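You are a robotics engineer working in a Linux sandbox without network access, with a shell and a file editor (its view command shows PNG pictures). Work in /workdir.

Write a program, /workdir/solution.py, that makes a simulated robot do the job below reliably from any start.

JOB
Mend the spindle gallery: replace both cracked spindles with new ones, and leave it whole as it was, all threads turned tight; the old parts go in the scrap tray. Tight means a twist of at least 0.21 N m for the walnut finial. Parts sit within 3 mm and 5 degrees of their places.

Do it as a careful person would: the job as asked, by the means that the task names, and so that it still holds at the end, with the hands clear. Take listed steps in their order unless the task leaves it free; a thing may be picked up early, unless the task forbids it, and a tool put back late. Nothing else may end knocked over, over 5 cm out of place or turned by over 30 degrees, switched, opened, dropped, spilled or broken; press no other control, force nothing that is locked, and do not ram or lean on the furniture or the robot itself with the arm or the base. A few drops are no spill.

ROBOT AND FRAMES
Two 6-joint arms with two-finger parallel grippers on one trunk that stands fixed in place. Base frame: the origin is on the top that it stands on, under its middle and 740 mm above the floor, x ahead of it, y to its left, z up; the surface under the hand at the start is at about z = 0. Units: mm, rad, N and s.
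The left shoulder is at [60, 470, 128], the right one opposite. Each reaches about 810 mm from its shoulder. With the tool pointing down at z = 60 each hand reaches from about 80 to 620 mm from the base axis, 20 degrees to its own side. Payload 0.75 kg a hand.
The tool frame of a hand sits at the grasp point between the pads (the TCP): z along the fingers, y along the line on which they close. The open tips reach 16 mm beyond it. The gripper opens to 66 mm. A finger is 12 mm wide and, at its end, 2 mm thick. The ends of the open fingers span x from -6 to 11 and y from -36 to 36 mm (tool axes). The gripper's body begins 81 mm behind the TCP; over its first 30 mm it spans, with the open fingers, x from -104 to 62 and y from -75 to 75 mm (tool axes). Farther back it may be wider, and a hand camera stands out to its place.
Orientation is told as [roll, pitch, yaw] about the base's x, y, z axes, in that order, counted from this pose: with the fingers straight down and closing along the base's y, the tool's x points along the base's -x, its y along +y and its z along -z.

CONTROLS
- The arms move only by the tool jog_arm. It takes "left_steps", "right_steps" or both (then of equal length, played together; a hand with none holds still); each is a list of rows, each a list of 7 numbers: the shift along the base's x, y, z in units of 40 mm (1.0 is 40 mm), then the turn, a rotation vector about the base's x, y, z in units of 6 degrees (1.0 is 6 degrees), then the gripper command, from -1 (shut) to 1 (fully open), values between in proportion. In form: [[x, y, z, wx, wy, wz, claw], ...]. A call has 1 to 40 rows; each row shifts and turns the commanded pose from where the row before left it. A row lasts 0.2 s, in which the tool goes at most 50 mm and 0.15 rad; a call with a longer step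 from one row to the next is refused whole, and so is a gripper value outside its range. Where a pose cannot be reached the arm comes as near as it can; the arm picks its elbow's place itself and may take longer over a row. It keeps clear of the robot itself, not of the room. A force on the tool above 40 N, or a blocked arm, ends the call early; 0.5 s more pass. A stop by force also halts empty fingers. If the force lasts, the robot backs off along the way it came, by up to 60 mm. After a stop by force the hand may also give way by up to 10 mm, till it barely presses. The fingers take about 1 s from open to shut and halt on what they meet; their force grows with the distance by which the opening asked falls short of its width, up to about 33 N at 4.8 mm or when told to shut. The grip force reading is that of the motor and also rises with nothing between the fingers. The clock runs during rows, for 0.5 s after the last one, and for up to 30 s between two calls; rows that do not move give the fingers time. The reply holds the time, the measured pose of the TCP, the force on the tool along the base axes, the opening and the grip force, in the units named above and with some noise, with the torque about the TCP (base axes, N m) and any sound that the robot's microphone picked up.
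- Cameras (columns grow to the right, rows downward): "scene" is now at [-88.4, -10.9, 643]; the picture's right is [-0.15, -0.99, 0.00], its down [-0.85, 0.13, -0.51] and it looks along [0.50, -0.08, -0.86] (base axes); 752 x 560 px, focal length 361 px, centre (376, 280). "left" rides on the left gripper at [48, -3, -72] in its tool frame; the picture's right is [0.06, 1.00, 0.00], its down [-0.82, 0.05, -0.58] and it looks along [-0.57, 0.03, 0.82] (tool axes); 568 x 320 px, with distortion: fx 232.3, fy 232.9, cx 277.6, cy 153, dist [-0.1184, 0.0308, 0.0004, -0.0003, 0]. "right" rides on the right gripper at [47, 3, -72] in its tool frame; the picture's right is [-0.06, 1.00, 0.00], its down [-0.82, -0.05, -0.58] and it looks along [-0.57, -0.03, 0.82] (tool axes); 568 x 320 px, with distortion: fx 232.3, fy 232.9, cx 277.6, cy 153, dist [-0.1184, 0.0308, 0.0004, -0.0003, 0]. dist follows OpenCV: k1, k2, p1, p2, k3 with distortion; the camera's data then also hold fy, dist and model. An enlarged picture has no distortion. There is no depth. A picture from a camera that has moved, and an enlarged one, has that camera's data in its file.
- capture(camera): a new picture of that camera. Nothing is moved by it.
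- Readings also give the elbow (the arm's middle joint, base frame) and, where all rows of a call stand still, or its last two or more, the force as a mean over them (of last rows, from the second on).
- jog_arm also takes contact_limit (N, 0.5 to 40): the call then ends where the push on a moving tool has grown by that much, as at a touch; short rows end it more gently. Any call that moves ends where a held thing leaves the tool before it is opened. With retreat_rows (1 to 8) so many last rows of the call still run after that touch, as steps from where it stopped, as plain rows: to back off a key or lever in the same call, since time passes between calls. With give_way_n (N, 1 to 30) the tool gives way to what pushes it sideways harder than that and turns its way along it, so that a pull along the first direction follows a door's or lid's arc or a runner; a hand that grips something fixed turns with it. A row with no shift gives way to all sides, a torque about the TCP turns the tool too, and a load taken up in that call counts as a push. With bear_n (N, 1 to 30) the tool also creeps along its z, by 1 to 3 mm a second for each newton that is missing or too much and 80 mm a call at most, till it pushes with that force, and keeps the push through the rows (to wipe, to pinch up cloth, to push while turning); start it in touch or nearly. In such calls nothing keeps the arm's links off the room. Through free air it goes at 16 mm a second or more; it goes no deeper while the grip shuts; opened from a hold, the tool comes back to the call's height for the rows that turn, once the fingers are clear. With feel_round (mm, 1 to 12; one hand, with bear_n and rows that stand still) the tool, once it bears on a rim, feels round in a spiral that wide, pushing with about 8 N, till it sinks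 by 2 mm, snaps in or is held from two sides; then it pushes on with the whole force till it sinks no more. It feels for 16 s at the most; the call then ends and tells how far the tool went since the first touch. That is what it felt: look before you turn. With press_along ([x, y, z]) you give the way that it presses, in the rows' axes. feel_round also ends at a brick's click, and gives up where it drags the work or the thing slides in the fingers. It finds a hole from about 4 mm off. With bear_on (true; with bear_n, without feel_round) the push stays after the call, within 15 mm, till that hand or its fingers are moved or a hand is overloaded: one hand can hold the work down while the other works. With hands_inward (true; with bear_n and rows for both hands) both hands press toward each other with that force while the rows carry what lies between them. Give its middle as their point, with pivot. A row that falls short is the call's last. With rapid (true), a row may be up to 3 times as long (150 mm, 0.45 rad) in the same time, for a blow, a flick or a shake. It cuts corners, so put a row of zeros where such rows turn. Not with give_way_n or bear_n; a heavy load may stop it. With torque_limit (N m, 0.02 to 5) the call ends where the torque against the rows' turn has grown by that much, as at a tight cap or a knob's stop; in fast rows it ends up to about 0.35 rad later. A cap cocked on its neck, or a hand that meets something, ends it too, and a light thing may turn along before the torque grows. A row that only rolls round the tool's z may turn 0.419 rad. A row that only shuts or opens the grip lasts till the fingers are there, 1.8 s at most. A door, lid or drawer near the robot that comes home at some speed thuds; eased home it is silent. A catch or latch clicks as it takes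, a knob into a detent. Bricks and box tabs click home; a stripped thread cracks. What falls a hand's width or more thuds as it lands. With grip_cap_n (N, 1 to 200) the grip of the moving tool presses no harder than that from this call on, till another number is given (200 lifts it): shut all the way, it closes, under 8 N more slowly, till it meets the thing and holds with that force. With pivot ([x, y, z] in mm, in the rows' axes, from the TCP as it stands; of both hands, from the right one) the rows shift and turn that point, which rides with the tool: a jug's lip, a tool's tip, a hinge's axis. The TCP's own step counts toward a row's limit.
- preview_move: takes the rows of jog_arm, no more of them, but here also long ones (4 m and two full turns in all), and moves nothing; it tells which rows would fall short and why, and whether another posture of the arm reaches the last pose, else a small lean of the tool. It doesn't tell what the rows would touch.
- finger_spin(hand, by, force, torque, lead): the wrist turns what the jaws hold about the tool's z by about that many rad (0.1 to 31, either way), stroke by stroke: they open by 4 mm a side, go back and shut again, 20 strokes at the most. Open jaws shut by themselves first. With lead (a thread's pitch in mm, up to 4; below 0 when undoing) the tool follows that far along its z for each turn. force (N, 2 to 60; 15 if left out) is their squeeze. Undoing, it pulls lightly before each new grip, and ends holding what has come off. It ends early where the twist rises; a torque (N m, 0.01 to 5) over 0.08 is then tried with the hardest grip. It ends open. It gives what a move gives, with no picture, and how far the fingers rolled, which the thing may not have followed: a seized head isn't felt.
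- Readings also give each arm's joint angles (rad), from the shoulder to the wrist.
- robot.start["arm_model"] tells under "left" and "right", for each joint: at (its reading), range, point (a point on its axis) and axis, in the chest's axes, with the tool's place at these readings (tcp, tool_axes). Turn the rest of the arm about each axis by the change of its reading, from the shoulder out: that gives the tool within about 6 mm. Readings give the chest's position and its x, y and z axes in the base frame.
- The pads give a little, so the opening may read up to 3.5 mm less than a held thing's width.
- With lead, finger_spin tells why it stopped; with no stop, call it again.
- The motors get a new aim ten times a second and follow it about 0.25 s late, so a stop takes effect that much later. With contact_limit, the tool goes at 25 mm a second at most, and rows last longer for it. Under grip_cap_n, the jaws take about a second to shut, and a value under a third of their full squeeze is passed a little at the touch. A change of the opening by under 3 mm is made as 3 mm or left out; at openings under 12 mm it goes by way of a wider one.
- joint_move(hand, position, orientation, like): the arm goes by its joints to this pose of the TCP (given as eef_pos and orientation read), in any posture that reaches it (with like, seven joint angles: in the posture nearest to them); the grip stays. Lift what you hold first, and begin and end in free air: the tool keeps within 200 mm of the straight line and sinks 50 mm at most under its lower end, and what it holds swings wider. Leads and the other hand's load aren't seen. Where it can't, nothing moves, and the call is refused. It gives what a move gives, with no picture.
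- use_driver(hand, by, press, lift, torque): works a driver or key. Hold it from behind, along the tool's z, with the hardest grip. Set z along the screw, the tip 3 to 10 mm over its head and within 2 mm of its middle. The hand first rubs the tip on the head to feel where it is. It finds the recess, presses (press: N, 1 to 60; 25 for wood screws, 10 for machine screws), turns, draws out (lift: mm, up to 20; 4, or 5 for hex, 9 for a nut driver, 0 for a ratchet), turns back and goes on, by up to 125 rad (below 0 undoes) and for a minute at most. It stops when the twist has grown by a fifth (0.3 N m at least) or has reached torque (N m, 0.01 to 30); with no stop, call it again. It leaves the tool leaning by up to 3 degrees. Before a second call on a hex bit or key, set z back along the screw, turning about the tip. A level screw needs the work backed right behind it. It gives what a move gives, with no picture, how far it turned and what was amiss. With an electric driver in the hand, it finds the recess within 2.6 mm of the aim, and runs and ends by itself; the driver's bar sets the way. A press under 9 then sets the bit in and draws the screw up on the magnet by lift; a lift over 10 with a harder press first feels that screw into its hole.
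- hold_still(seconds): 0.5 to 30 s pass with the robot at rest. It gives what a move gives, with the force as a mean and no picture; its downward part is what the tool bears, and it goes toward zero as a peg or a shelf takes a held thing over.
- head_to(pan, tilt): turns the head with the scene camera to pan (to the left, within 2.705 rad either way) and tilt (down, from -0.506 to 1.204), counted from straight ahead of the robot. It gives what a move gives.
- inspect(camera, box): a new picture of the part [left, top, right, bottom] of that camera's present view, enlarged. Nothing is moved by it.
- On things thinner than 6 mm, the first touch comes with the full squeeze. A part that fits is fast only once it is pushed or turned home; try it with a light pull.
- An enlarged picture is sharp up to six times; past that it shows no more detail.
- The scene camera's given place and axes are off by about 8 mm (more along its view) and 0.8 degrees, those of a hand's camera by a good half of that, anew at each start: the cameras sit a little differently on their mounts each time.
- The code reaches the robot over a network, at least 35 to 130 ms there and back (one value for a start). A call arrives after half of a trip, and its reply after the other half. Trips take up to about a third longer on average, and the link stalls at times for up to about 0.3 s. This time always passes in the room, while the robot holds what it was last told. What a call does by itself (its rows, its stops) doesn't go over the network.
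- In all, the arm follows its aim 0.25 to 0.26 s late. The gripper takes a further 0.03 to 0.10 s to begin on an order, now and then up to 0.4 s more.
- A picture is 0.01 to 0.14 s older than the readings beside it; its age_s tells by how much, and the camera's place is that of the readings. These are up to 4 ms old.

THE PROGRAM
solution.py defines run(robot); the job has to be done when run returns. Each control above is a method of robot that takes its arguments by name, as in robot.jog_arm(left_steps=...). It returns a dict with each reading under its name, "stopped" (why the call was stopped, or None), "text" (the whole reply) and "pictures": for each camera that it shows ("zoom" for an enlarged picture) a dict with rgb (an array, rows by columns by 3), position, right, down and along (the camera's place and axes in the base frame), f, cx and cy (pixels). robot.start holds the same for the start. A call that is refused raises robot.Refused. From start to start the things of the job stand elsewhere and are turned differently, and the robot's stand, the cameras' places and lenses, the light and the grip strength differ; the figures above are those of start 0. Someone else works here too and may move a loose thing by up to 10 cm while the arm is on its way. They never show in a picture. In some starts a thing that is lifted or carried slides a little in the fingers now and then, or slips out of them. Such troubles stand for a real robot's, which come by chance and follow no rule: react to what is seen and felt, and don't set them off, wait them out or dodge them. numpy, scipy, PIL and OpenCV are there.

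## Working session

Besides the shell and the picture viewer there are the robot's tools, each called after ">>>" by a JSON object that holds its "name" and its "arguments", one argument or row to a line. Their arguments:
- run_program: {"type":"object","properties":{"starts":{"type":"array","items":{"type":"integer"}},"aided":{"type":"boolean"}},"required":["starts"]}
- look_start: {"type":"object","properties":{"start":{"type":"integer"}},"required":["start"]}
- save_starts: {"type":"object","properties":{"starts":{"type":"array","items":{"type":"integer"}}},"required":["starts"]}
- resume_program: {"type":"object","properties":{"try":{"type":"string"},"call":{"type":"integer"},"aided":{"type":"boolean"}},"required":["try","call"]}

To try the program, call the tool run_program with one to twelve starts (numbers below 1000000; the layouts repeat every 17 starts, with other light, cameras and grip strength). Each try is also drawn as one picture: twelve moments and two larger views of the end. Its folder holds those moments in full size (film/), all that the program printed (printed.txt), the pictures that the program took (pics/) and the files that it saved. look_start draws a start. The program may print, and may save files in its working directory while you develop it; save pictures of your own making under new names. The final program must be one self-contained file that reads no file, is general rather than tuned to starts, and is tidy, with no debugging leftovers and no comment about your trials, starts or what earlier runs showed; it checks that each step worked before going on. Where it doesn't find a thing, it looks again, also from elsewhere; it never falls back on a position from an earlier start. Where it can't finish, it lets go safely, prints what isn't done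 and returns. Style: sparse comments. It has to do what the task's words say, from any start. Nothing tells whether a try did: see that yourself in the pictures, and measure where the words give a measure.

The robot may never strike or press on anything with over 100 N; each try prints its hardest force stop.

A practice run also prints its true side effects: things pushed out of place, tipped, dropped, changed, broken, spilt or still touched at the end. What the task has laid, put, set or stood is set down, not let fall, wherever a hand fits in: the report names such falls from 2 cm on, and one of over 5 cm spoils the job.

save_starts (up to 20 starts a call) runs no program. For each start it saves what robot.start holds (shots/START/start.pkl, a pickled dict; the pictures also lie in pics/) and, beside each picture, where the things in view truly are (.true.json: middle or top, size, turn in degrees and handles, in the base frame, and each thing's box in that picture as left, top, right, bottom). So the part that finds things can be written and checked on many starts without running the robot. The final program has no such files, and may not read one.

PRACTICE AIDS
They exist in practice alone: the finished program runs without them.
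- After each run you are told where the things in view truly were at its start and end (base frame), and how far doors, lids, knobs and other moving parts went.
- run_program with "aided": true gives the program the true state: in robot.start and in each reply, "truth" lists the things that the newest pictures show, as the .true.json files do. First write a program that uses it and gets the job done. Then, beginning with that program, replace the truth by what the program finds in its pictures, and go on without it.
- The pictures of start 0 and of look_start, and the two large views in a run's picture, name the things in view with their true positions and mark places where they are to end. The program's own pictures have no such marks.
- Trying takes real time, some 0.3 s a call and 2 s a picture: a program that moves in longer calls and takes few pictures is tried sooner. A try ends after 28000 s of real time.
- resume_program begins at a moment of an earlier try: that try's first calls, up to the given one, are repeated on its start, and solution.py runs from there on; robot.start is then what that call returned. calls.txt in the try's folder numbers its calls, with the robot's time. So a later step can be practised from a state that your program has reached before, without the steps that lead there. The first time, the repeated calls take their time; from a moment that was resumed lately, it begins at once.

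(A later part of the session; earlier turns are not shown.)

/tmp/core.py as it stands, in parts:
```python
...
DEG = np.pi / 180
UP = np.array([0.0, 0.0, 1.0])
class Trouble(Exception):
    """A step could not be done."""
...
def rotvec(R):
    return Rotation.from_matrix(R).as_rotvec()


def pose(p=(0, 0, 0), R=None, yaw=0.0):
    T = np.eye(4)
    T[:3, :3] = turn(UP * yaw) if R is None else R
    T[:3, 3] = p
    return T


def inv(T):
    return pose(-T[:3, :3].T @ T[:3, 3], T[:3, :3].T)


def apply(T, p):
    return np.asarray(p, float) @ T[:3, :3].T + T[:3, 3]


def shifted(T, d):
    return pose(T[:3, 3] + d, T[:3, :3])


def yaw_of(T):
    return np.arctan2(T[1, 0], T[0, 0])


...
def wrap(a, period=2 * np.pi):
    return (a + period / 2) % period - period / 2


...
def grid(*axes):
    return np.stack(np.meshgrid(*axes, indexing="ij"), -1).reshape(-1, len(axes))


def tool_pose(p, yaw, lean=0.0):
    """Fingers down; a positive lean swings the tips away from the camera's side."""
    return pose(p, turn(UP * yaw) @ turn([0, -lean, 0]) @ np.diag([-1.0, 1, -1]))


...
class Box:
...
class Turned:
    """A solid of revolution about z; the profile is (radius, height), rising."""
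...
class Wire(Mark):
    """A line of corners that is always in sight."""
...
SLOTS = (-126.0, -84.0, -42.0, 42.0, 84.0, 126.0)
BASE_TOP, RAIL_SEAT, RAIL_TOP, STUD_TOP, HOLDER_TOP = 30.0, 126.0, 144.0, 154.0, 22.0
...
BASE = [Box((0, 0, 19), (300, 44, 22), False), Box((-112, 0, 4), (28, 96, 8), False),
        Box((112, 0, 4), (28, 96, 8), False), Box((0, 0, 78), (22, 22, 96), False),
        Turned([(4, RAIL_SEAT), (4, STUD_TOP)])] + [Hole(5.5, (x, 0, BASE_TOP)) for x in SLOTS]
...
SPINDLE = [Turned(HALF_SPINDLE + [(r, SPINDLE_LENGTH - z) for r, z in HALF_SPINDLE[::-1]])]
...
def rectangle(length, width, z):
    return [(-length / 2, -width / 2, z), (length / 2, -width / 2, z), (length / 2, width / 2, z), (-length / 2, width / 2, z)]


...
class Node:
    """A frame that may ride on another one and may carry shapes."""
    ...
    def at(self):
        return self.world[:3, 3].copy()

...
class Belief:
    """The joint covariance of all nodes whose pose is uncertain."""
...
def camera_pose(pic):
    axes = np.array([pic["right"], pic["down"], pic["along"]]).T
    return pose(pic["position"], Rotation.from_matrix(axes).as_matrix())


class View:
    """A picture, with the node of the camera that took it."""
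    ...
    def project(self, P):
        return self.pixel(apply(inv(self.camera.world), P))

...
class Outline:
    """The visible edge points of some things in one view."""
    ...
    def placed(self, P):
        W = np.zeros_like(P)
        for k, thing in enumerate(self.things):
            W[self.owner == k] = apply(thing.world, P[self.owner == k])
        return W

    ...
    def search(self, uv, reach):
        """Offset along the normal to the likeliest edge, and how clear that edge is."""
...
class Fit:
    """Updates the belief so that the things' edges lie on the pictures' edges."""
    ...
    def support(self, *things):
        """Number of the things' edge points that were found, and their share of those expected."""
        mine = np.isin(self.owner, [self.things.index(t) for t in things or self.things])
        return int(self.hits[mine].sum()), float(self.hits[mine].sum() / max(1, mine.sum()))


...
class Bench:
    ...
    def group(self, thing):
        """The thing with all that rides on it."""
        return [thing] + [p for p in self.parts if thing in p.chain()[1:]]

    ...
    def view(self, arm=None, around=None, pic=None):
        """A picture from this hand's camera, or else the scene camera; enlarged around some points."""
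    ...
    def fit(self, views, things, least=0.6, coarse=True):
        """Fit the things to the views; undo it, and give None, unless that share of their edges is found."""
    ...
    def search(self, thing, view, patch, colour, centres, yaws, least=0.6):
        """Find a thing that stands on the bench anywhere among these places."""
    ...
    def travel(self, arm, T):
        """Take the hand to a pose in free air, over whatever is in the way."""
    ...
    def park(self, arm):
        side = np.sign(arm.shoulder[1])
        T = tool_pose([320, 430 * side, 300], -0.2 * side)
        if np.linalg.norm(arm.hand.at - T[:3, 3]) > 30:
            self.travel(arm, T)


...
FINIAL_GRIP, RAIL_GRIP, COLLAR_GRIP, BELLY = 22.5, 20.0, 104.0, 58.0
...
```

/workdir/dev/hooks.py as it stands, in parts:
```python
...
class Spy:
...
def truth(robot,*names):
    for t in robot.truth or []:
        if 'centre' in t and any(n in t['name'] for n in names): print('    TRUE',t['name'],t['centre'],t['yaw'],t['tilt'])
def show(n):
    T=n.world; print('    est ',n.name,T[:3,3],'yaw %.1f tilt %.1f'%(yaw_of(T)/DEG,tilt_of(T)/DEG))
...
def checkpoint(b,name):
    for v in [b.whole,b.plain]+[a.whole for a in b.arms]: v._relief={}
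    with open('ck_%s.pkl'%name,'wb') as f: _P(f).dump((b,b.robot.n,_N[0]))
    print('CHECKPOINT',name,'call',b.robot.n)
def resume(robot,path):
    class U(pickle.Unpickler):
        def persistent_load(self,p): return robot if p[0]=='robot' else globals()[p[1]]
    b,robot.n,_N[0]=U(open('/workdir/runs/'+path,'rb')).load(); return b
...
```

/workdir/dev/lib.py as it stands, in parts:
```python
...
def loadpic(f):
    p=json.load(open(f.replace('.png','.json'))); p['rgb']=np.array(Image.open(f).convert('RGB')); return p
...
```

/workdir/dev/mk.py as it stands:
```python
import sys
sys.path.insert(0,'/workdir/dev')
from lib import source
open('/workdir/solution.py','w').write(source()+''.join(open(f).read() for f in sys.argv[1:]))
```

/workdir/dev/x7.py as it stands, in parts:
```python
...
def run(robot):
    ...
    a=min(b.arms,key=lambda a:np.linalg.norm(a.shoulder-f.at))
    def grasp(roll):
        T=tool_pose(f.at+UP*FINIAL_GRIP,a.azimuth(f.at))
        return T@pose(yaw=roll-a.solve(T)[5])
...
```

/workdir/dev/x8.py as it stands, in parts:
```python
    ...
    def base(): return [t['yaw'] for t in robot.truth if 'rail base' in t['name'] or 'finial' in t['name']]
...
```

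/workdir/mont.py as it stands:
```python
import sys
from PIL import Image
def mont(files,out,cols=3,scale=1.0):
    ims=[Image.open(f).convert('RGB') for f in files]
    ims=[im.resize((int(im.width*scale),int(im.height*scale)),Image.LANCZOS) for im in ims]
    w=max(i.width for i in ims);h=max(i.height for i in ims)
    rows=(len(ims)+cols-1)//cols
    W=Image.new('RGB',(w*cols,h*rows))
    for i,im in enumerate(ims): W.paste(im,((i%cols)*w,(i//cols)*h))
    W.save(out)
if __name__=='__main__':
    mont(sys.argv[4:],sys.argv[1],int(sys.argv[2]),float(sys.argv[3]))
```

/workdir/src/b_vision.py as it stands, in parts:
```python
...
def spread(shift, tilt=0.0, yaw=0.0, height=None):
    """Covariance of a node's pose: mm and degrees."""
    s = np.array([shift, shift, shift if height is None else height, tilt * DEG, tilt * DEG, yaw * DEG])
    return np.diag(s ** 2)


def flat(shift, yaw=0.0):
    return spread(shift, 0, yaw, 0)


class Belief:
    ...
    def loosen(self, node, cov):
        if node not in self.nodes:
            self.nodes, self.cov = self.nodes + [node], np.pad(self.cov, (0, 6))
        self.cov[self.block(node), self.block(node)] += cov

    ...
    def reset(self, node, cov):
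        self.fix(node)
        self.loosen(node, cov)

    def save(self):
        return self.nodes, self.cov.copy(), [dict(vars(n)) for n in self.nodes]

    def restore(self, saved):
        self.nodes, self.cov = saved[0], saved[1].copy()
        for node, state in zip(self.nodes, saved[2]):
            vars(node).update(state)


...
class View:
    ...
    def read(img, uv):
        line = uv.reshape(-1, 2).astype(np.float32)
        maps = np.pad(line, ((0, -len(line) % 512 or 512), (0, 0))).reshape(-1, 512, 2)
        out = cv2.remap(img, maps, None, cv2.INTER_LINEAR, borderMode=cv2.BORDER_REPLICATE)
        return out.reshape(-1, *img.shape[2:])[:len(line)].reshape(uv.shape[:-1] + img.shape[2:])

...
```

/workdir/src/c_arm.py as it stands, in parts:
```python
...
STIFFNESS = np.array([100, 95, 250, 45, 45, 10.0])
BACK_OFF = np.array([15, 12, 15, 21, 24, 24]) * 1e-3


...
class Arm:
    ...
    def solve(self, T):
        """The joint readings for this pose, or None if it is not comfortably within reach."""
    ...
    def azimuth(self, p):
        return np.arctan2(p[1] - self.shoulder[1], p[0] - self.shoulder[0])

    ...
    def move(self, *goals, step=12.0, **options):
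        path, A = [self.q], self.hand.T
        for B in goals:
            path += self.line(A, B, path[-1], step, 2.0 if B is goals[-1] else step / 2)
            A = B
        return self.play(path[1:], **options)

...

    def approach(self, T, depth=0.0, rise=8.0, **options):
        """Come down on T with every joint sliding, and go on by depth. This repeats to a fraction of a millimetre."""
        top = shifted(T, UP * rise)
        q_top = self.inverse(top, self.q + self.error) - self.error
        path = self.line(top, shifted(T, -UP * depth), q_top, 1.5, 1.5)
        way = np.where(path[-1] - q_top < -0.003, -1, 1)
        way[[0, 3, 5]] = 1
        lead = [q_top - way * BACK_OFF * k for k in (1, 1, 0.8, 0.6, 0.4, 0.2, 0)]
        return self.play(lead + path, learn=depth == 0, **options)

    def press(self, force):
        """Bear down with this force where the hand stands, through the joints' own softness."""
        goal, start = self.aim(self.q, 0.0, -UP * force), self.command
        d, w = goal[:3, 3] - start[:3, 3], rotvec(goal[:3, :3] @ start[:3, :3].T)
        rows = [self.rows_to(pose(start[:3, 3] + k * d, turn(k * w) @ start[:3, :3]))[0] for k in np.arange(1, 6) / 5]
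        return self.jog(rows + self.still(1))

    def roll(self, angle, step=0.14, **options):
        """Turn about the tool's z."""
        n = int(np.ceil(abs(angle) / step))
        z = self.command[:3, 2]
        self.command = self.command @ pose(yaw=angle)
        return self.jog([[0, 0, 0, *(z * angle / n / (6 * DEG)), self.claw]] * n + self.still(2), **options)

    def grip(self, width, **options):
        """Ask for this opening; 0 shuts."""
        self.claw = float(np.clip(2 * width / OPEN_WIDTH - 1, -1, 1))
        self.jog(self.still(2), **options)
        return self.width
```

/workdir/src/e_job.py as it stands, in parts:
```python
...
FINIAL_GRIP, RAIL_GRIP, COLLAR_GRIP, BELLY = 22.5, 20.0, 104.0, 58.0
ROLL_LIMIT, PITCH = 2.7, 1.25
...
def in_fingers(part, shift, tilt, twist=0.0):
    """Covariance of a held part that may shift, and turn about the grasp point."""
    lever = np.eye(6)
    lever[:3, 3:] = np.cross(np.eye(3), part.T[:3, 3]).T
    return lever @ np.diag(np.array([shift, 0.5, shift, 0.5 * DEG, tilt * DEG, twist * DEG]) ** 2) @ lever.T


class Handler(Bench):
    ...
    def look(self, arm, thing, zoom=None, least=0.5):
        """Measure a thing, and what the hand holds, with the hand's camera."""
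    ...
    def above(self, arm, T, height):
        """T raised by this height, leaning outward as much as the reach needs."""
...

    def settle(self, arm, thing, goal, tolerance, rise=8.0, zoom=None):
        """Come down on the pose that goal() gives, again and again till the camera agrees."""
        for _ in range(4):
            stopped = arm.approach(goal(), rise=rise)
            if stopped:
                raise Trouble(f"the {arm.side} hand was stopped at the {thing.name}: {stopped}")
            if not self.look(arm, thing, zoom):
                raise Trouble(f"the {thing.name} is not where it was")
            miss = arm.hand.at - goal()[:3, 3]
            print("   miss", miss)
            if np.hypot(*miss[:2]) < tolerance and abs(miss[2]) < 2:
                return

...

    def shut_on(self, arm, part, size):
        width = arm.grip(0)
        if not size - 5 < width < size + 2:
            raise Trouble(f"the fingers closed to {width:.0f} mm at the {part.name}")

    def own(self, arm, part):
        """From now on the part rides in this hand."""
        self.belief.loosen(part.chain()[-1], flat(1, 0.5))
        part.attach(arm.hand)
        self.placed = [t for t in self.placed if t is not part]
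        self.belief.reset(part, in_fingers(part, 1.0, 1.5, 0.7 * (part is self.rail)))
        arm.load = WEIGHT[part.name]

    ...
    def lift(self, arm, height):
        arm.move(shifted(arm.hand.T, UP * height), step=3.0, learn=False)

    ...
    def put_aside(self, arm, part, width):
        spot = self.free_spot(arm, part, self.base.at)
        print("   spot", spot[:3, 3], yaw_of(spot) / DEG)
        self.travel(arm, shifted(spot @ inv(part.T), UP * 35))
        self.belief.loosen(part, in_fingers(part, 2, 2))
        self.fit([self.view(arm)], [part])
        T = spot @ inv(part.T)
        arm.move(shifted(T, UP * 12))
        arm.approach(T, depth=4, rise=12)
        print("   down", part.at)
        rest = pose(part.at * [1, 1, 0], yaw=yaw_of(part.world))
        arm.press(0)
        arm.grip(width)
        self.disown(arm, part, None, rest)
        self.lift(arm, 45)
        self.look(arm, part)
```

```bash
cd /workdir && cut -c1-200 runs/022_start0/printed.txt | grep -v "^  fit" | sed -n 1,22p
```

```text
shut [ 0.5 -0.4  0. ] [1.45 3.83 0.92] [-0.11 -0.28  0.  ]
press 3 [ 0.5 -0.4 -0.1] [-1.2 -2.7  1.6]
      [ 0.5 -0.4 -0.1] [-1.49 -2.26  2.2 ]
press 5 [ 0.5 -0.4 -0.1] [-0.4  0.6  9.3]
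      [ 0.5 -0.4 -0.1] [-0.62  0.16  9.72]
press 7 [ 0.5  -0.4  -0.19] [ 0.8  3.  15.7]
      [ 0.4  -0.4  -0.29] [ 1.22  1.97 14.71]
press 9 [ 0.5  -0.4  -0.29] [-2.5 -2.9 15.9]
      [ 0.5  -0.4  -0.29] [-1.89 -3.11 15.7 ]
press 11 [ 0.4  -0.2  -1.88] [-2.3 -6.4 15.8]
      [ 0.4  -0.2  -2.08] [-2.51 -5.16 16.07]
press 13 [ 0.5  -0.11 -7.24] [-3.1 -8.2 18.1]
      [ 0.6  -0.12 -7.23] [-2.19 -5.11 19.78]
   miss [-0.26  0.74 -2.7 ]
   miss [0.01 1.26 1.57]
   miss [-0.61  1.02  0.09]
   miss [-2.12 -0.16  1.24]
   q5 0.034 Mz 0.20 z -0.5 w 31.8 [-2.34 -6.2   1.17] [-51.0, -53.0]
   q5 0.079 Mz 0.27 z -0.5 w 31.8 [-2.18 -5.92  1.13] [-51.0, -55.0]
   q5 0.135 Mz 0.20 z -0.7 w 31.8 [-0.86 -3.12  2.27] [-51.0, -55.0]
   q5 0.186 Mz 0.15 z -0.9 w 31.8 [ 3.49  6.1  10.86] [-51.0, -55.0]
   q5 0.238 Mz 0.14 z -1.0 w 31.5 [-1.97 -4.35  2.75] [-51.0, -56.0]
```

```bash
cd /workdir && python3 - <<'E'
p='src/c_arm.py'; s=open(p).read()
i=s.index("    def approach("); j=s.index("    def press(")
s=s[:i]+'''    def home(self, T, tolerance=0.7, step=6.0):
        """Go to T, and correct by the readings till the hand is that near."""
        for _ in range(6):
            miss = self.hand.at - T[:3, 3]
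            if np.hypot(*miss[:2]) < tolerance and abs(miss[2]) < 1.5 * tolerance + 0.3 and \\
                    np.linalg.norm(rotvec(self.hand.T[:3, :3] @ T[:3, :3].T)) < 0.008 * tolerance + 0.002:
                break
            stopped = self.move(T, step=step)
            if stopped:
                raise Trouble(f"the {self.side} hand was stopped: {stopped}")

'''+s[j:]
s=s.replace("BACK_OFF = np.array([15, 12, 15, 21, 24, 24]) * 1e-3\n","")
open(p,'w').write(s)

p='src/e_job.py'; s=open(p).read()
i=s.index("    def settle("); j=s.index("    def shut_on(")
s=s[:i]+'''    def settle(self, arm, thing, goal, tolerance, zoom=None):
        """Correct the hand till the camera sees it at the pose that goal() gives."""
        for _ in range(3):
            if not self.look(arm, thing, zoom):
                raise Trouble(f"the {thing.name} is not where it was")
            miss = arm.hand.at - goal()[:3, 3]
            arm.home(goal(), tolerance)
            print("   miss", miss, arm.hand.at - goal()[:3, 3])
            if np.linalg.norm(miss) < 3 * tolerance:
                break

    def reach_for(self, arm, part, grasp, width, tolerance=1.0, rise=30.0):
        arm.grip(width)
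        self.travel(arm, self.above(arm, grasp(), 65))
        if not self.look(arm, part):
            raise Trouble(f"the {part.name} is not where it was")
        arm.home(self.above(arm, grasp(), rise), 2.0)
        arm.move(grasp(), step=5.0)
        self.settle(arm, part, grasp, tolerance)

'''+s[j:]
s=s.replace('''        arm.move(shifted(T, UP * 12))
        arm.approach(T, depth=4, rise=12)
''','''        arm.home(shifted(T, UP * 10), 1.5)
        arm.move(shifted(T, -UP * 3), step=2.0, learn=False)
''')
s+='''
    def finial_grasp(self, arm, roll, offset=0.0):
        T = tool_pose(self.finial.at + UP * FINIAL_GRIP, arm.azimuth(self.finial.at))
        q = arm.solve(T)
        if q is None:
            raise Trouble("the finial is out of reach")
        return T @ pose(yaw=roll - q[5]) @ pose([-offset, 0, 0])

    def finial_height(self):
        return apply(inv(self.base.world), self.finial.at)[2] - RAIL_TOP

    def regrip(self, arm, roll, offset=0.0):
        """Let go of the finial on its stud, and take it again with the wrist at this angle."""
        if arm.claw < 0:
            arm.press(0)
            arm.grip(52)
        arm.roll(roll - arm.q[5], 0.4)
        self.belief.loosen(self.finial, spread(0, 0, 0, 1.0))
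        self.belief.loosen(self.base, flat(1.0, 1.0))
        self.settle(arm, self.finial, lambda: self.finial_grasp(arm, roll, offset), 0.8)
        self.shut_on(arm, self.finial, 33)

    def gap_under_finial(self, arm):
        """How high the finial stands over the rail, even if the gallery hangs on it."""
        saved = self.belief.save()
        self.belief.loosen(self.finial, spread(0.5, 0.5, 0, 5))
        self.belief.loosen(self.base, spread(1, 0.5, 1, 5))
        self.fit([self.view(arm)], self.group(self.base), 0.4)
        gap = self.finial_height()
        self.belief.restore(saved)
        return gap

    def comes_off(self, arm):
        """Pull a little, and see whether the finial leaves the gallery behind."""
        arm.press(0)
        before, T = self.gap_under_finial(arm), arm.hand.T
        self.lift(arm, 7)
        gap = self.gap_under_finial(arm)
        print("   pull", before, gap, arm.hand.at - T[:3, 3])
        if gap > before + 2.5:
            return True
        arm.move(shifted(T, -UP), step=2.0, learn=False)
        return False

    def unscrew(self, arm):
        self.reach_for(arm, self.finial, lambda: self.finial_grasp(arm, 0, 2.5), 55)
        self.shut_on(arm, self.finial, 33)
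        arm.press(5)
        for _ in range(5):
            arm.roll(-0.2, 0.05)
            print("   ", arm.torque)
        for _ in range(16):
            self.regrip(arm, ROLL_LIMIT)
            height = self.finial_height()
            arm.press(3.5)
            arm.roll(-ROLL_LIMIT - arm.q[5], 0.3)
            print("stroke height %.2f" % height, self.base.at, yaw_of(self.base.T) / DEG, arm.torque); truth(self.robot, 'base', 'finial')
            if height > 5.5 and self.comes_off(arm):
                return
        raise Trouble("the finial does not come off")
'''
open(p,'w').write(s)

p='src/b_vision.py'; s=open(p).read()
open(p,'w').write(s)
p='dev/x7.py'; s=open(p).read()
i=s.index("    def grasp(roll)")
s=s[:i]+'''    b.unscrew(a)
    checkpoint(b,'off')
    b.own(a,f); f.T=pose([0,0,FINIAL_GRIP],np.diag([-1.,1,-1])); b.belief.reset(f,in_fingers(f,2,2))
    b.lift(a,10); b.look(a,b.base); show(f); truth(robot,'base','finial','handrail'); print(f.T)
    b.put_aside(a,f,50); show(f); truth(robot,'finial')
    checkpoint(b,'aside')
    b.view(around=apply(b.base.world,grid((-30,30),(-30,30),(126,160))))
'''
open(p,'w').write(s)
E
python3 dev/mk.py dev/hooks.py dev/x7.py
```

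```text
(no output)
```

>>> {"name": "run_program", "arguments": {
  "starts": [0],
  "aided": true
}}

```text
start 0: the program ran to its end; ended at 219 s after 101 calls; force stops 0; side effects: none; picture: runs/023_start0/film.png
truly, at the start (base frame, mm): oak rail base middle [258.0, -34.0, 77.0], turned -51.0 degrees; oak spindle middle [178.0, 64.0, 78.0], turned -51.0 degrees; oak spindle middle [205.0, 232.0, 70.0], turned -90.0 degrees; oak spindle middle [231.0, -1.0, 78.0], turned -51.0 degrees; oak spindle middle [205.0, 182.0, 70.0], turned -90.0 degrees; oak spindle middle [311.0, -99.0, 78.0], turned -51.0 degrees; oak spindle middle [337.0, -131.0, 78.0], turned -51.0 degrees; oak handrail middle [258.0, -34.0, 135.0], turned -51.0 degrees; walnut finial middle [258.0, -34.0, 161.0], turned -51.0 degrees; cracked spindle middle [205.0, 31.0, 78.0], turned -51.0 degrees; cracked spindle middle [284.0, -66.0, 78.0], turned -51.0 degrees; scrap tray top [319.0, -339.0, 4.0], turned -102.0 degrees; spindle holder middle [274.0, 207.0, 11.0], turned -90.0 degrees; leaflet middle [571.0, 58.0, 133.0], turned -106.0 degrees; scrap tray middle [319.0, -339.0, 15.0], turned -102.0 degrees
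truly, at the end (base frame, mm): oak rail base middle [256.0, -35.0, 77.0], turned -50.0 degrees; oak spindle middle [176.0, 62.0, 78.0], turned -50.0 degrees; oak spindle middle [205.0, 232.0, 70.0], turned -90.0 degrees; oak spindle middle [229.0, -3.0, 78.0], turned -50.0 degrees; oak spindle middle [205.0, 182.0, 70.0], turned -90.0 degrees; oak spindle middle [310.0, -100.0, 78.0], turned -50.0 degrees; oak spindle middle [337.0, -132.0, 78.0], turned -50.0 degrees; oak handrail middle [256.0, -35.0, 135.0], turned -50.0 degrees; walnut finial middle [147.0, -145.0, 17.0], turned -137.0 degrees; cracked spindle middle [203.0, 30.0, 78.0], turned -50.0 degrees; cracked spindle middle [283.0, -68.0, 78.0], turned -50.0 degrees; scrap tray top [319.0, -339.0, 4.0], turned -102.0 degrees; scrap tray middle [319.0, -339.0, 15.0], turned -102.0 degrees; walnut brace middle [333.0, 575.0, 18.0], turned -90.0 degrees; walnut brace middle [295.0, 575.0, 18.0], turned -90.0 degrees; walnut brace middle [371.0, 575.0, 18.0], turned -90.0 degrees
 rail base [258.0, -34.0, 77.0] -51.0 0
    TRUE walnut finial [258.0, -34.0, 164.0] -148.0 0
  fit 18 ['right'] finial 96/0.96 gallery 47/0.80 handrai 110/0.87 spindle 7/0.47 z 1.2
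   miss [-1.21 -1.29 -1.78] [-0.3   0.01 -1.24]
  fit 19 ['right'] finial 88/0.90 gallery 53/0.91 handrai 120/0.90 spindle 14/0.70 z 0.4
   miss [-0.22  0.06 -1.17] [-0.22  0.06 -1.17]
stroke height 2.74 [256.32 -35.98   0.  ] -50.026397079262956 [ 0.39  0.04 -0.07]
    TRUE oak rail base [257.0, -34.0, 77.0] -51.0 0
    TRUE walnut finial [257.0, -34.0, 165.0] 162.0 0
  fit 20 ['right'] finial 93/0.95 gallery 44/0.76 handrai 120/0.92 spindle 9/0.56 z 0.9
   miss [-0.6   0.03 -1.13] [-0.6   0.03 -1.13]
stroke height 3.61 [256.14 -36.19  -0.  ] -50.063572772361724 [-0.11 -0.08 -0.06]
    TRUE oak rail base [257.0, -35.0, 77.0] -51.0 0
    TRUE walnut finial [257.0, -35.0, 166.0] 112.0 0
  fit 21 ['right'] finial 97/0.98 gallery 54/0.93 handrai 116/0.90 spindle 13/0.62 z 1.3
   miss [ 0.5  -1.08 -1.12] [ 0.4  -0.39 -0.53]
stroke height 4.75 [255.63 -36.81   0.  ] -49.911559526083096 [ 0.2  -0.22 -0.12]
    TRUE oak rail base [257.0, -35.0, 77.0] -50.0 0
    TRUE walnut finial [257.0, -34.0, 167.0] 60.0 0
  fit 22 ['right'] finial 95/0.98 gallery 43/0.83 handrai 104/0.85 spindle 6/0.55 z 0.9
   miss [-1.78 -0.43  1.04] [-0.38 -0.34  0.95]
stroke height 5.68 [255.71 -36.65   0.  ] -50.01239228781215 [-0.02  0.03 -0.02]
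    TRUE oak rail base [256.0, -35.0, 77.0] -50.0 0
    TRUE walnut finial [256.0, -35.0, 168.0] 9.0 0
  fit 23 ['right'] finial 55/0.96 gallery 99/0.71 handrai 275/0.94 spindle 161/0.81 z 1.3
  fit 24 ['right'] finial 47/0.82 gallery 91/0.68 handrai 280/0.93 spindle 150/0.83 z 1.6
   pull 6.653076137570679 12.10511471318452 [-0.11 -0.41  4.91]
CHECKPOINT off call 89
  fit 25 ['right'] finial 55/0.96 gallery 91/0.71 handrai 287/0.92 spindle 121/0.75 z 1.1
    est  finial [253.45 -36.99 164.75] yaw -139.6 tilt 0.3
    TRUE oak rail base [256.0, -35.0, 77.0] -50.0 0
    TRUE oak handrail [256.0, -35.0, 135.0] -50.0 0
    TRUE walnut finial [255.0, -35.0, 182.0] 8.0 0
[[-1.   -0.    0.01 -0.33]
 [-0.    1.   -0.   -0.03]
 [-0.01 -0.   -1.   23.48]
 [ 0.    0.    0.    1.  ]]
   spot [ 145. -145.    0.] 75.33105364012611
  fit 26 ['right'] finial 57/1.00 z 0.3
   down [ 145.59 -144.27   -0.68]
  fit 27 ['right'] finial 64/1.00 z 0.1
    est  finial [ 145.55 -144.25    0.  ] yaw 75.3 tilt 0.0
    TRUE walnut finial [147.0, -145.0, 17.0] -137.0 0
CHECKPOINT aside call 100
```

```bash
cd /workdir && cut -c1-160 runs/023_start0/printed.txt | grep -v "^  fit" | sed -n 7,200p
```

```text
   miss [ 0.71 -0.19  4.61] [-0.09  0.4  -0.24]
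   miss [-0.    0.62 -0.33] [-0.    0.62 -0.33]
    [ 0.25 -0.23 -0.12]
    [-0.36 -0.03 -0.07]
    [-0.15 -0.12 -0.11]
    [-0.21 -0.11 -0.08]
    [-0.33 -0.07 -0.04]
   miss [-2.21  3.77 -0.78] [ 0.37  0.6  -0.11]
   miss [0.29 0.55 0.06] [0.29 0.55 0.06]
stroke height -0.18 [257.13 -34.87   0.  ] -50.12598297103941 [ 0.25  0.18 -0.05]
    TRUE oak rail base [258.0, -33.0, 77.0] -51.0 0
    TRUE walnut finial [258.0, -33.0, 162.0] -45.0 0
   miss [0.24 0.49 0.4 ] [0.24 0.49 0.4 ]
stroke height 0.63 [256.72 -35.43   0.  ] -50.045992006560056 [ 0.32 -0.04 -0.07]
    TRUE oak rail base [258.0, -34.0, 77.0] -51.0 0
    TRUE walnut finial [258.0, -34.0, 163.0] -96.0 0
   miss [-0.06 -0.3  -1.1 ] [-0.06 -0.3  -1.1 ]
stroke height 1.63 [256.56 -35.46   0.  ] -49.993614572596144 [ 0.34 -0.16 -0.06]
    TRUE oak rail base [258.0, -34.0, 77.0] -51.0 0
    TRUE walnut finial [258.0, -34.0, 164.0] -148.0 0
   miss [-1.21 -1.29 -1.78] [-0.3   0.01 -1.24]
   miss [-0.22  0.06 -1.17] [-0.22  0.06 -1.17]
stroke height 2.74 [256.32 -35.98   0.  ] -50.026397079262956 [ 0.39  0.04 -0.07]
    TRUE oak rail base [257.0, -34.0, 77.0] -51.0 0
    TRUE walnut finial [257.0, -34.0, 165.0] 162.0 0
   miss [-0.6   0.03 -1.13] [-0.6   0.03 -1.13]
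stroke height 3.61 [256.14 -36.19  -0.  ] -50.063572772361724 [-0.11 -0.08 -0.06]
    TRUE oak rail base [257.0, -35.0, 77.0] -51.0 0
    TRUE walnut finial [257.0, -35.0, 166.0] 112.0 0
   miss [ 0.5  -1.08 -1.12] [ 0.4  -0.39 -0.53]
stroke height 4.75 [255.63 -36.81   0.  ] -49.911559526083096 [ 0.2  -0.22 -0.12]
    TRUE oak rail base [257.0, -35.0, 77.0] -50.0 0
    TRUE walnut finial [257.0, -34.0, 167.0] 60.0 0
   miss [-1.78 -0.43  1.04] [-0.38 -0.34  0.95]
stroke height 5.68 [255.71 -36.65   0.  ] -50.01239228781215 [-0.02  0.03 -0.02]
    TRUE oak rail base [256.0, -35.0, 77.0] -50.0 0
    TRUE walnut finial [256.0, -35.0, 168.0] 9.0 0
   pull 6.653076137570679 12.10511471318452 [-0.11 -0.41  4.91]
CHECKPOINT off call 89
    est  finial [253.45 -36.99 164.75] yaw -139.6 tilt 0.3
    TRUE oak rail base [256.0, -35.0, 77.0] -50.0 0
    TRUE oak handrail [256.0, -35.0, 135.0] -50.0 0
    TRUE walnut finial [255.0, -35.0, 182.0] 8.0 0
[[-1.   -0.    0.01 -0.33]
 [-0.    1.   -0.   -0.03]
 [-0.01 -0.   -1.   23.48]
 [ 0.    0.    0.    1.  ]]
   spot [ 145. -145.    0.] 75.33105364012611
   down [ 145.59 -144.27   -0.68]
    est  finial [ 145.55 -144.25    0.  ] yaw 75.3 tilt 0.0
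    TRUE walnut finial [147.0, -145.0, 17.0] -137.0 0
CHECKPOINT aside call 100
```

```bash
cd /workdir && cat > dev/x8.py <<'E'

def run(robot):
    robot=Spy(robot); b=resume(robot,'023_start0/ck_aside.pkl'); a=b.right; r=b.rail
    def grasp(k): return tool_pose(r.at+UP*RAIL_GRIP,yaw_of(r.world)+k*np.pi)@pose([-2.5,0,0])
    k=min((0,1),key=lambda k:abs(wrap(yaw_of(r.world)+k*np.pi-a.azimuth(r.at))))
    b.reach_for(a,r,lambda:grasp(k),55,0.8)
    b.view(a,apply(r.world,grid((-20,20),(-20,20),(18,28))))
    b.shut_on(a,r,32); b.own(a,r); print(a.width)
    for h in (6,8,10,14):
        z=a.hand.at[2]; b.lift(a,h); print('lift',a.hand.at[2]-z,a.force); truth(robot,'base','handrail')
    b.look(a,b.base); show(r); show(b.base); print(r.T)
    z=b.view(around=apply(b.base.world,grid((-160,160),(-50,50),(0,180)))); b.fit([z],b.group(b.base)+[r]); show(r); show(b.base)
    b.put_aside(a,r,55); show(r); truth(robot,'handrail','spindle')
    b.park(a)
    v=b.view(); z=b.view(around=apply(b.base.world,grid((-160,160),(-50,50),(0,160)))); b.fit([z],b.group(b.base))
    z=b.view(around=apply(b.holder.world,grid((-100,100),(-50,50),(0,130)))); b.fit([z],[b.holder])
    checkpoint(b,'rail')
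E
python3 dev/mk.py dev/hooks.py dev/x8.py
```

```text
(no output)
```

>>> {"name": "resume_program", "arguments": {
  "try": "023_start0",
  "call": 100,
  "aided": true
}}

```text
start 0: the program ran to its end; ended at 302 s after 33 calls; force stops 0; side effects: none; picture: runs/024_start0/film.png
truly, at the start (base frame, mm): oak rail base middle [258.0, -34.0, 77.0], turned -51.0 degrees; oak spindle middle [178.0, 64.0, 78.0], turned -51.0 degrees; oak spindle middle [205.0, 232.0, 70.0], turned -90.0 degrees; oak spindle middle [231.0, -1.0, 78.0], turned -51.0 degrees; oak spindle middle [205.0, 182.0, 70.0], turned -90.0 degrees; oak spindle middle [311.0, -99.0, 78.0], turned -51.0 degrees; oak spindle middle [337.0, -131.0, 78.0], turned -51.0 degrees; oak handrail middle [258.0, -34.0, 135.0], turned -51.0 degrees; walnut finial middle [258.0, -34.0, 161.0], turned -51.0 degrees; cracked spindle middle [205.0, 31.0, 78.0], turned -51.0 degrees; cracked spindle middle [284.0, -66.0, 78.0], turned -51.0 degrees; scrap tray top [319.0, -339.0, 4.0], turned -102.0 degrees; spindle holder middle [274.0, 207.0, 11.0], turned -90.0 degrees; leaflet middle [571.0, 58.0, 133.0], turned -106.0 degrees; scrap tray middle [319.0, -339.0, 15.0], turned -102.0 degrees
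truly, at the end (base frame, mm): oak rail base middle [256.0, -35.0, 77.0], turned -50.0 degrees; oak spindle middle [176.0, 62.0, 78.0], turned -50.0 degrees; oak spindle middle [205.0, 232.0, 70.0], turned -90.0 degrees; oak spindle middle [229.0, -3.0, 78.0], turned -50.0 degrees; oak spindle middle [205.0, 182.0, 70.0], turned -90.0 degrees; oak spindle middle [310.0, -100.0, 78.0], turned -50.0 degrees; oak spindle middle [337.0, -132.0, 78.0], turned -50.0 degrees; oak handrail middle [168.0, -81.0, 9.0], turned -52.0 degrees; walnut finial middle [147.0, -145.0, 17.0], turned -137.0 degrees; cracked spindle middle [203.0, 29.0, 78.0], turned -50.0 degrees; cracked spindle middle [283.0, -68.0, 78.0], turned -50.0 degrees; scrap tray top [319.0, -339.0, 4.0], turned -102.0 degrees; walnut brace middle [333.0, 575.0, 18.0], turned -90.0 degrees; walnut brace middle [295.0, 575.0, 18.0], turned -90.0 degrees; walnut brace middle [371.0, 575.0, 18.0], turned -90.0 degrees; walnut brace middle [257.0, 575.0, 18.0], turned -90.0 degrees
  fit 28 ['right'] gallery 22/0.58 handrai 127/0.92 spindle 0/0.00 z 0.3
  fit 29 ['right'] gallery 16/0.67 handrai 228/0.97 spindle 0/0.00 z 1.1
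   miss [ 0.48 -1.6  -0.9 ] [0.71 0.29 0.64]
31.8
lift 7.989095800071311 [-3.4 -8.9 -6.3]
    TRUE oak rail base [256.0, -35.0, 77.0] -50.0 0
    TRUE oak handrail [256.0, -36.0, 143.0] -50.0 0
lift 9.097190842229935 [-1.3 -3.  -3.2]
    TRUE oak rail base [256.0, -35.0, 77.0] -50.0 0
    TRUE oak handrail [256.0, -36.0, 152.0] -50.0 0
lift 10.126273232748872 [ 2.3  5.  -0.1]
    TRUE oak rail base [256.0, -35.0, 77.0] -50.0 0
    TRUE oak handrail [256.0, -37.0, 163.0] -50.0 0
lift 14.403019250150834 [1.1 3.  0.5]
    TRUE oak rail base [256.0, -35.0, 77.0] -50.0 0
    TRUE oak handrail [256.0, -37.0, 177.0] -50.0 0
  fit 30 ['right'] gallery 0/0.00 handrai 202/0.93 spindle 0/0.00 z 1.4
    est  handrail [254.84 -38.34 167.95] yaw -50.0 tilt 0.2
    est  gallery [255.21 -36.55   0.  ] yaw -49.9 tilt 0.0
[[ 1.    0.   -0.    2.35]
 [ 0.   -1.    0.   -0.07]
 [-0.   -0.   -1.   20.15]
 [ 0.    0.    0.    1.  ]]
  fit 31 ['scenez'] gallery 217/0.73 handrai 110/0.99 spindle 603/0.94 z 0.6
    est  handrail [255.11 -38.02 168.16] yaw -49.8 tilt 0.3
    est  gallery [255.46 -36.39   0.  ] yaw -49.6 tilt 0.0
   spot [145. -70.   0.] -45.000000000000014
  fit 32 ['right'] handrai 198/0.91 z 0.2
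   down [160.21 -71.99  32.37]
  fit 33 ['right'] handrai 14/0.16 z 1.1
  fit 34 ['right'] handrai 81/0.92 z 1.9
    est  handrail [166.3  -79.37   0.  ] yaw -50.9 tilt 0.0
    TRUE oak spindle [176.0, 62.0, 78.0] -50.0 0
    TRUE oak spindle [205.0, 232.0, 70.0] -90.0 0
    TRUE oak spindle [229.0, -3.0, 78.0] -50.0 0
    TRUE oak spindle [205.0, 182.0, 70.0] -90.0 0
    TRUE oak spindle [310.0, -100.0, 78.0] -50.0 0
    TRUE oak spindle [337.0, -132.0, 78.0] -50.0 0
    TRUE oak handrail [168.0, -81.0, 9.0] -52.0 0
    TRUE cracked spindle [203.0, 29.0, 78.0] -50.0 0
    TRUE cracked spindle [283.0, -68.0, 78.0] -50.0 0
  fit 35 ['scenez'] gallery 285/0.72 spindle 888/0.96 z 0.6
  fit 36 ['scenez'] holder 353/0.90 z 0.7
CHECKPOINT rail call 133
```

```bash
cd /workdir && cut -c1-160 runs/024_start0/printed.txt | head -32; ls runs/024_start0 runs/024_start0/pics
```

```text
  fit 28 ['right'] gallery 22/0.58 handrai 127/0.92 spindle 0/0.00 z 0.3
  fit 29 ['right'] gallery 16/0.67 handrai 228/0.97 spindle 0/0.00 z 1.1
   miss [ 0.48 -1.6  -0.9 ] [0.71 0.29 0.64]
31.8
lift 7.989095800071311 [-3.4 -8.9 -6.3]
    TRUE oak rail base [256.0, -35.0, 77.0] -50.0 0
    TRUE oak handrail [256.0, -36.0, 143.0] -50.0 0
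lift 9.097190842229935 [-1.3 -3.  -3.2]
    TRUE oak rail base [256.0, -35.0, 77.0] -50.0 0
    TRUE oak handrail [256.0, -36.0, 152.0] -50.0 0
lift 10.126273232748872 [ 2.3  5.  -0.1]
    TRUE oak rail base [256.0, -35.0, 77.0] -50.0 0
    TRUE oak handrail [256.0, -37.0, 163.0] -50.0 0
lift 14.403019250150834 [1.1 3.  0.5]
    TRUE oak rail base [256.0, -35.0, 77.0] -50.0 0
    TRUE oak handrail [256.0, -37.0, 177.0] -50.0 0
  fit 30 ['right'] gallery 0/0.00 handrai 202/0.93 spindle 0/0.00 z 1.4
    est  handrail [254.84 -38.34 167.95] yaw -50.0 tilt 0.2
    est  gallery [255.21 -36.55   0.  ] yaw -49.9 tilt 0.0
[[ 1.    0.   -0.    2.35]
 [ 0.   -1.    0.   -0.07]
 [-0.   -0.   -1.   20.15]
 [ 0.    0.    0.    1.  ]]
  fit 31 ['scenez'] gallery 217/0.73 handrai 110/0.99 spindle 603/0.94 z 0.6
    est  handrail [255.11 -38.02 168.16] yaw -49.8 tilt 0.3
    est  gallery [255.46 -36.39   0.  ] yaw -49.6 tilt 0.0
   spot [145. -70.   0.] -45.000000000000014
  fit 32 ['right'] handrai 198/0.91 z 0.2
   down [160.21 -71.99  32.37]
  fit 33 ['right'] handrai 14/0.16 z 1.1
  fit 34 ['right'] handrai 81/0.92 z 1.9
    est  handrail [166.3  -79.37   0.  ] yaw -50.9 tilt 0.0
runs/024_start0:
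calls.txt
ck_rail.pkl
film
film.png
fit028_0.jpg
fit029_0.jpg
fit030_0.jpg
fit031_0.jpg
fit032_0.jpg
fit033_0.jpg
fit034_0.jpg
fit035_0.jpg
fit036_0.jpg
pics
printed.txt
solution.py

runs/024_start0/pics:
127_right.json
127_right.png
131_right.json
131_right.png
134_right.json
134_right.png
137_zoom.json
137_zoom.png
144_right.json
144_right.png
145_zoom.json
145_zoom.png
148_right.json
148_right.png
161_right.json
161_right.png
163_scene.json
163_scene.png
164_zoom.json
164_zoom.png
165_zoom.json
165_zoom.png
```

```bash
cd /workdir/runs/024_start0 && python3 ../../mont.py /tmp/m.png 3 0.85 pics/137_zoom.png fit031_0.jpg pics/163_scene.png pics/164_zoom.png pics/165_zoom.png fit030_0.jpg
```

```text
(no output)
```

View /tmp/m.png

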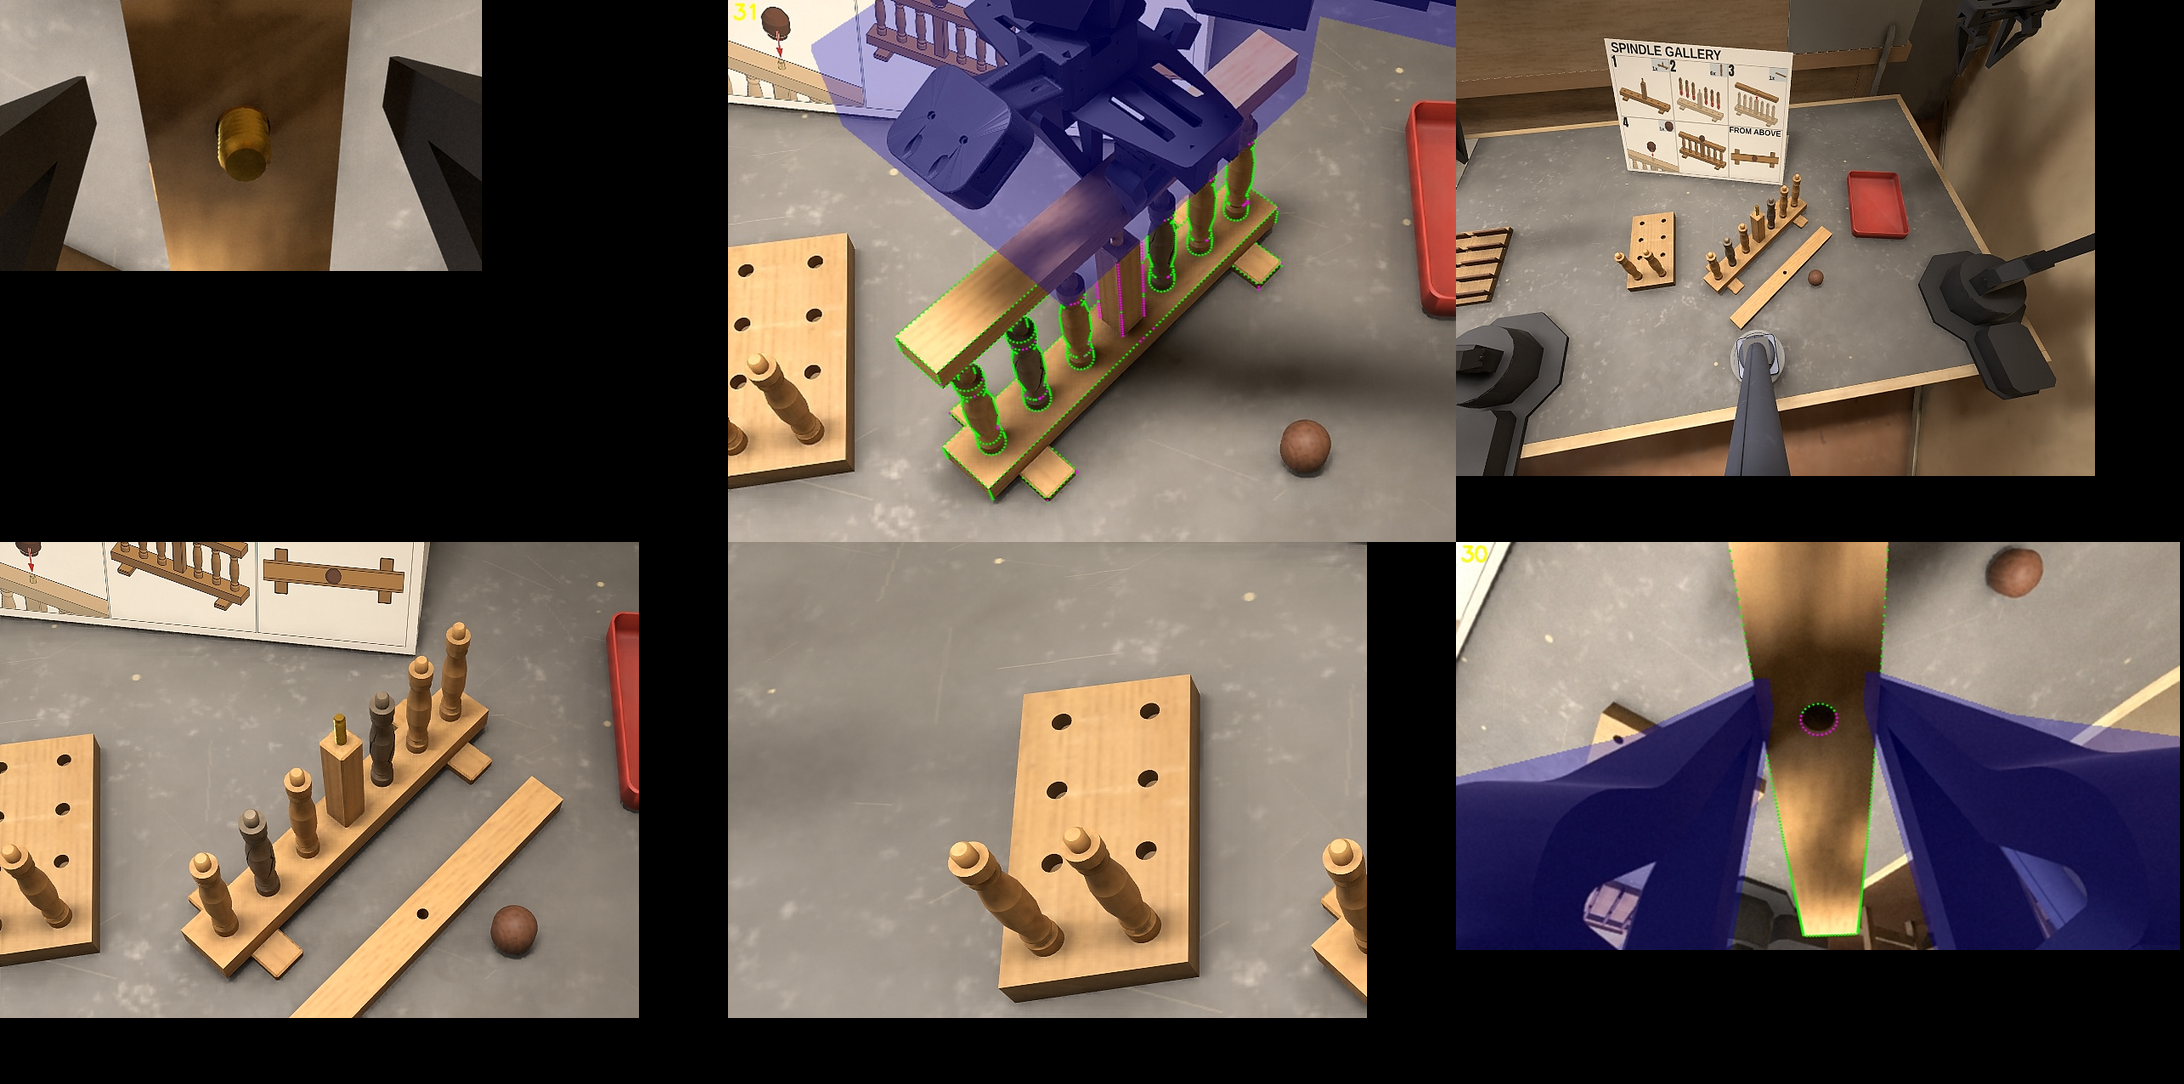

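```bash
cd /workdir/dev && cat > an15.py <<'E'
from lib import *
R='/workdir/runs/024_start0/pics/'
p=loadpic(R+'164_zoom.png'); cam=Node('c',camera_pose(p)); v=View(p,cam)
base=Node('b',pose([262,-25,0],yaw=-50*DEG),[s for k,s in enumerate(BASE) if k not in(3,4)])
sp=[Node('s',pose((x,0,20)),SPINDLE,base) for x in SLOTS]
B=Belief(); B.loosen(base,spread(10,1,2)); f=Fit(B,[v],[base]+sp); print(f.support())
def scan(name,mk,vals,parent,v,block):
    out=[]
    for a in vals:
        n=Node('x',None,mk(a),parent); o=Outline(v,[n],block,3); r,c=o.search(v.project(o.placed(o.P)),1.0)
        out.append('%.1f:%.2f'%(a,(c*np.exp(-(r/.6)**2)).mean()))
    print(name,*out)
scan('post',lambda a:[Box((0,0,78),(a,a,96),False)],np.arange(20,28,.5),base,v,sp)
scan('posttop',lambda a:[Wire(rectangle(24,24,a)+rectangle(24,24,a)[:1])],np.arange(122,130,.5),base,v,sp)
scan('stud',lambda a:[Turned([(a,126),(a,152.5),(a-1,154)])],np.arange(3,5,.2),base,v,sp)
p=loadpic(R+'137_zoom.png'); cam=Node('c',camera_pose(p)); v2=View(p,cam)
Image.fromarray(cv2.resize(np.clip(255*(p['rgb']/255.)**.6,0,255).astype(np.uint8)[80:260,220:360],None,fx=5,fy=5,interpolation=cv2.INTER_CUBIC)).save('/tmp/a.png')
print(p['f'],p['cx'],p['cy'])
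Image.fromarray(cv2.resize(v.rgb[170:370,330:480],None,fx=4.5,fy=4.5,interpolation=cv2.INTER_CUBIC)).save('/tmp/b.png')
E
python3 an15.py; python3 ../mont.py /tmp/m.png 2 1 /tmp/a.png /tmp/b.png
```

```text
(1118, 0.9474576271186441)
post 20.0:0.23 20.5:0.54 21.0:0.30 21.5:0.05 22.0:0.02 22.5:0.05 23.0:0.10 23.5:0.12 24.0:0.08 24.5:0.04 25.0:0.03 25.5:0.03 26.0:0.04 26.5:0.03 27.0:0.06 27.5:0.09
posttop 122.0:0.24 122.5:0.33 123.0:0.27 123.5:0.15 124.0:0.08 124.5:0.04 125.0:0.04 125.5:0.09 126.0:0.28 126.5:0.40 127.0:0.35 127.5:0.17 128.0:0.09 128.5:0.06 129.0:0.04 129.5:0.03
stud 3.0:0.41 3.2:0.39 3.4:0.34 3.6:0.41 3.8:0.59 4.0:0.65 4.2:0.47 4.4:0.19 4.6:0.05 4.8:0.02
580.7 263.5 192.5
```

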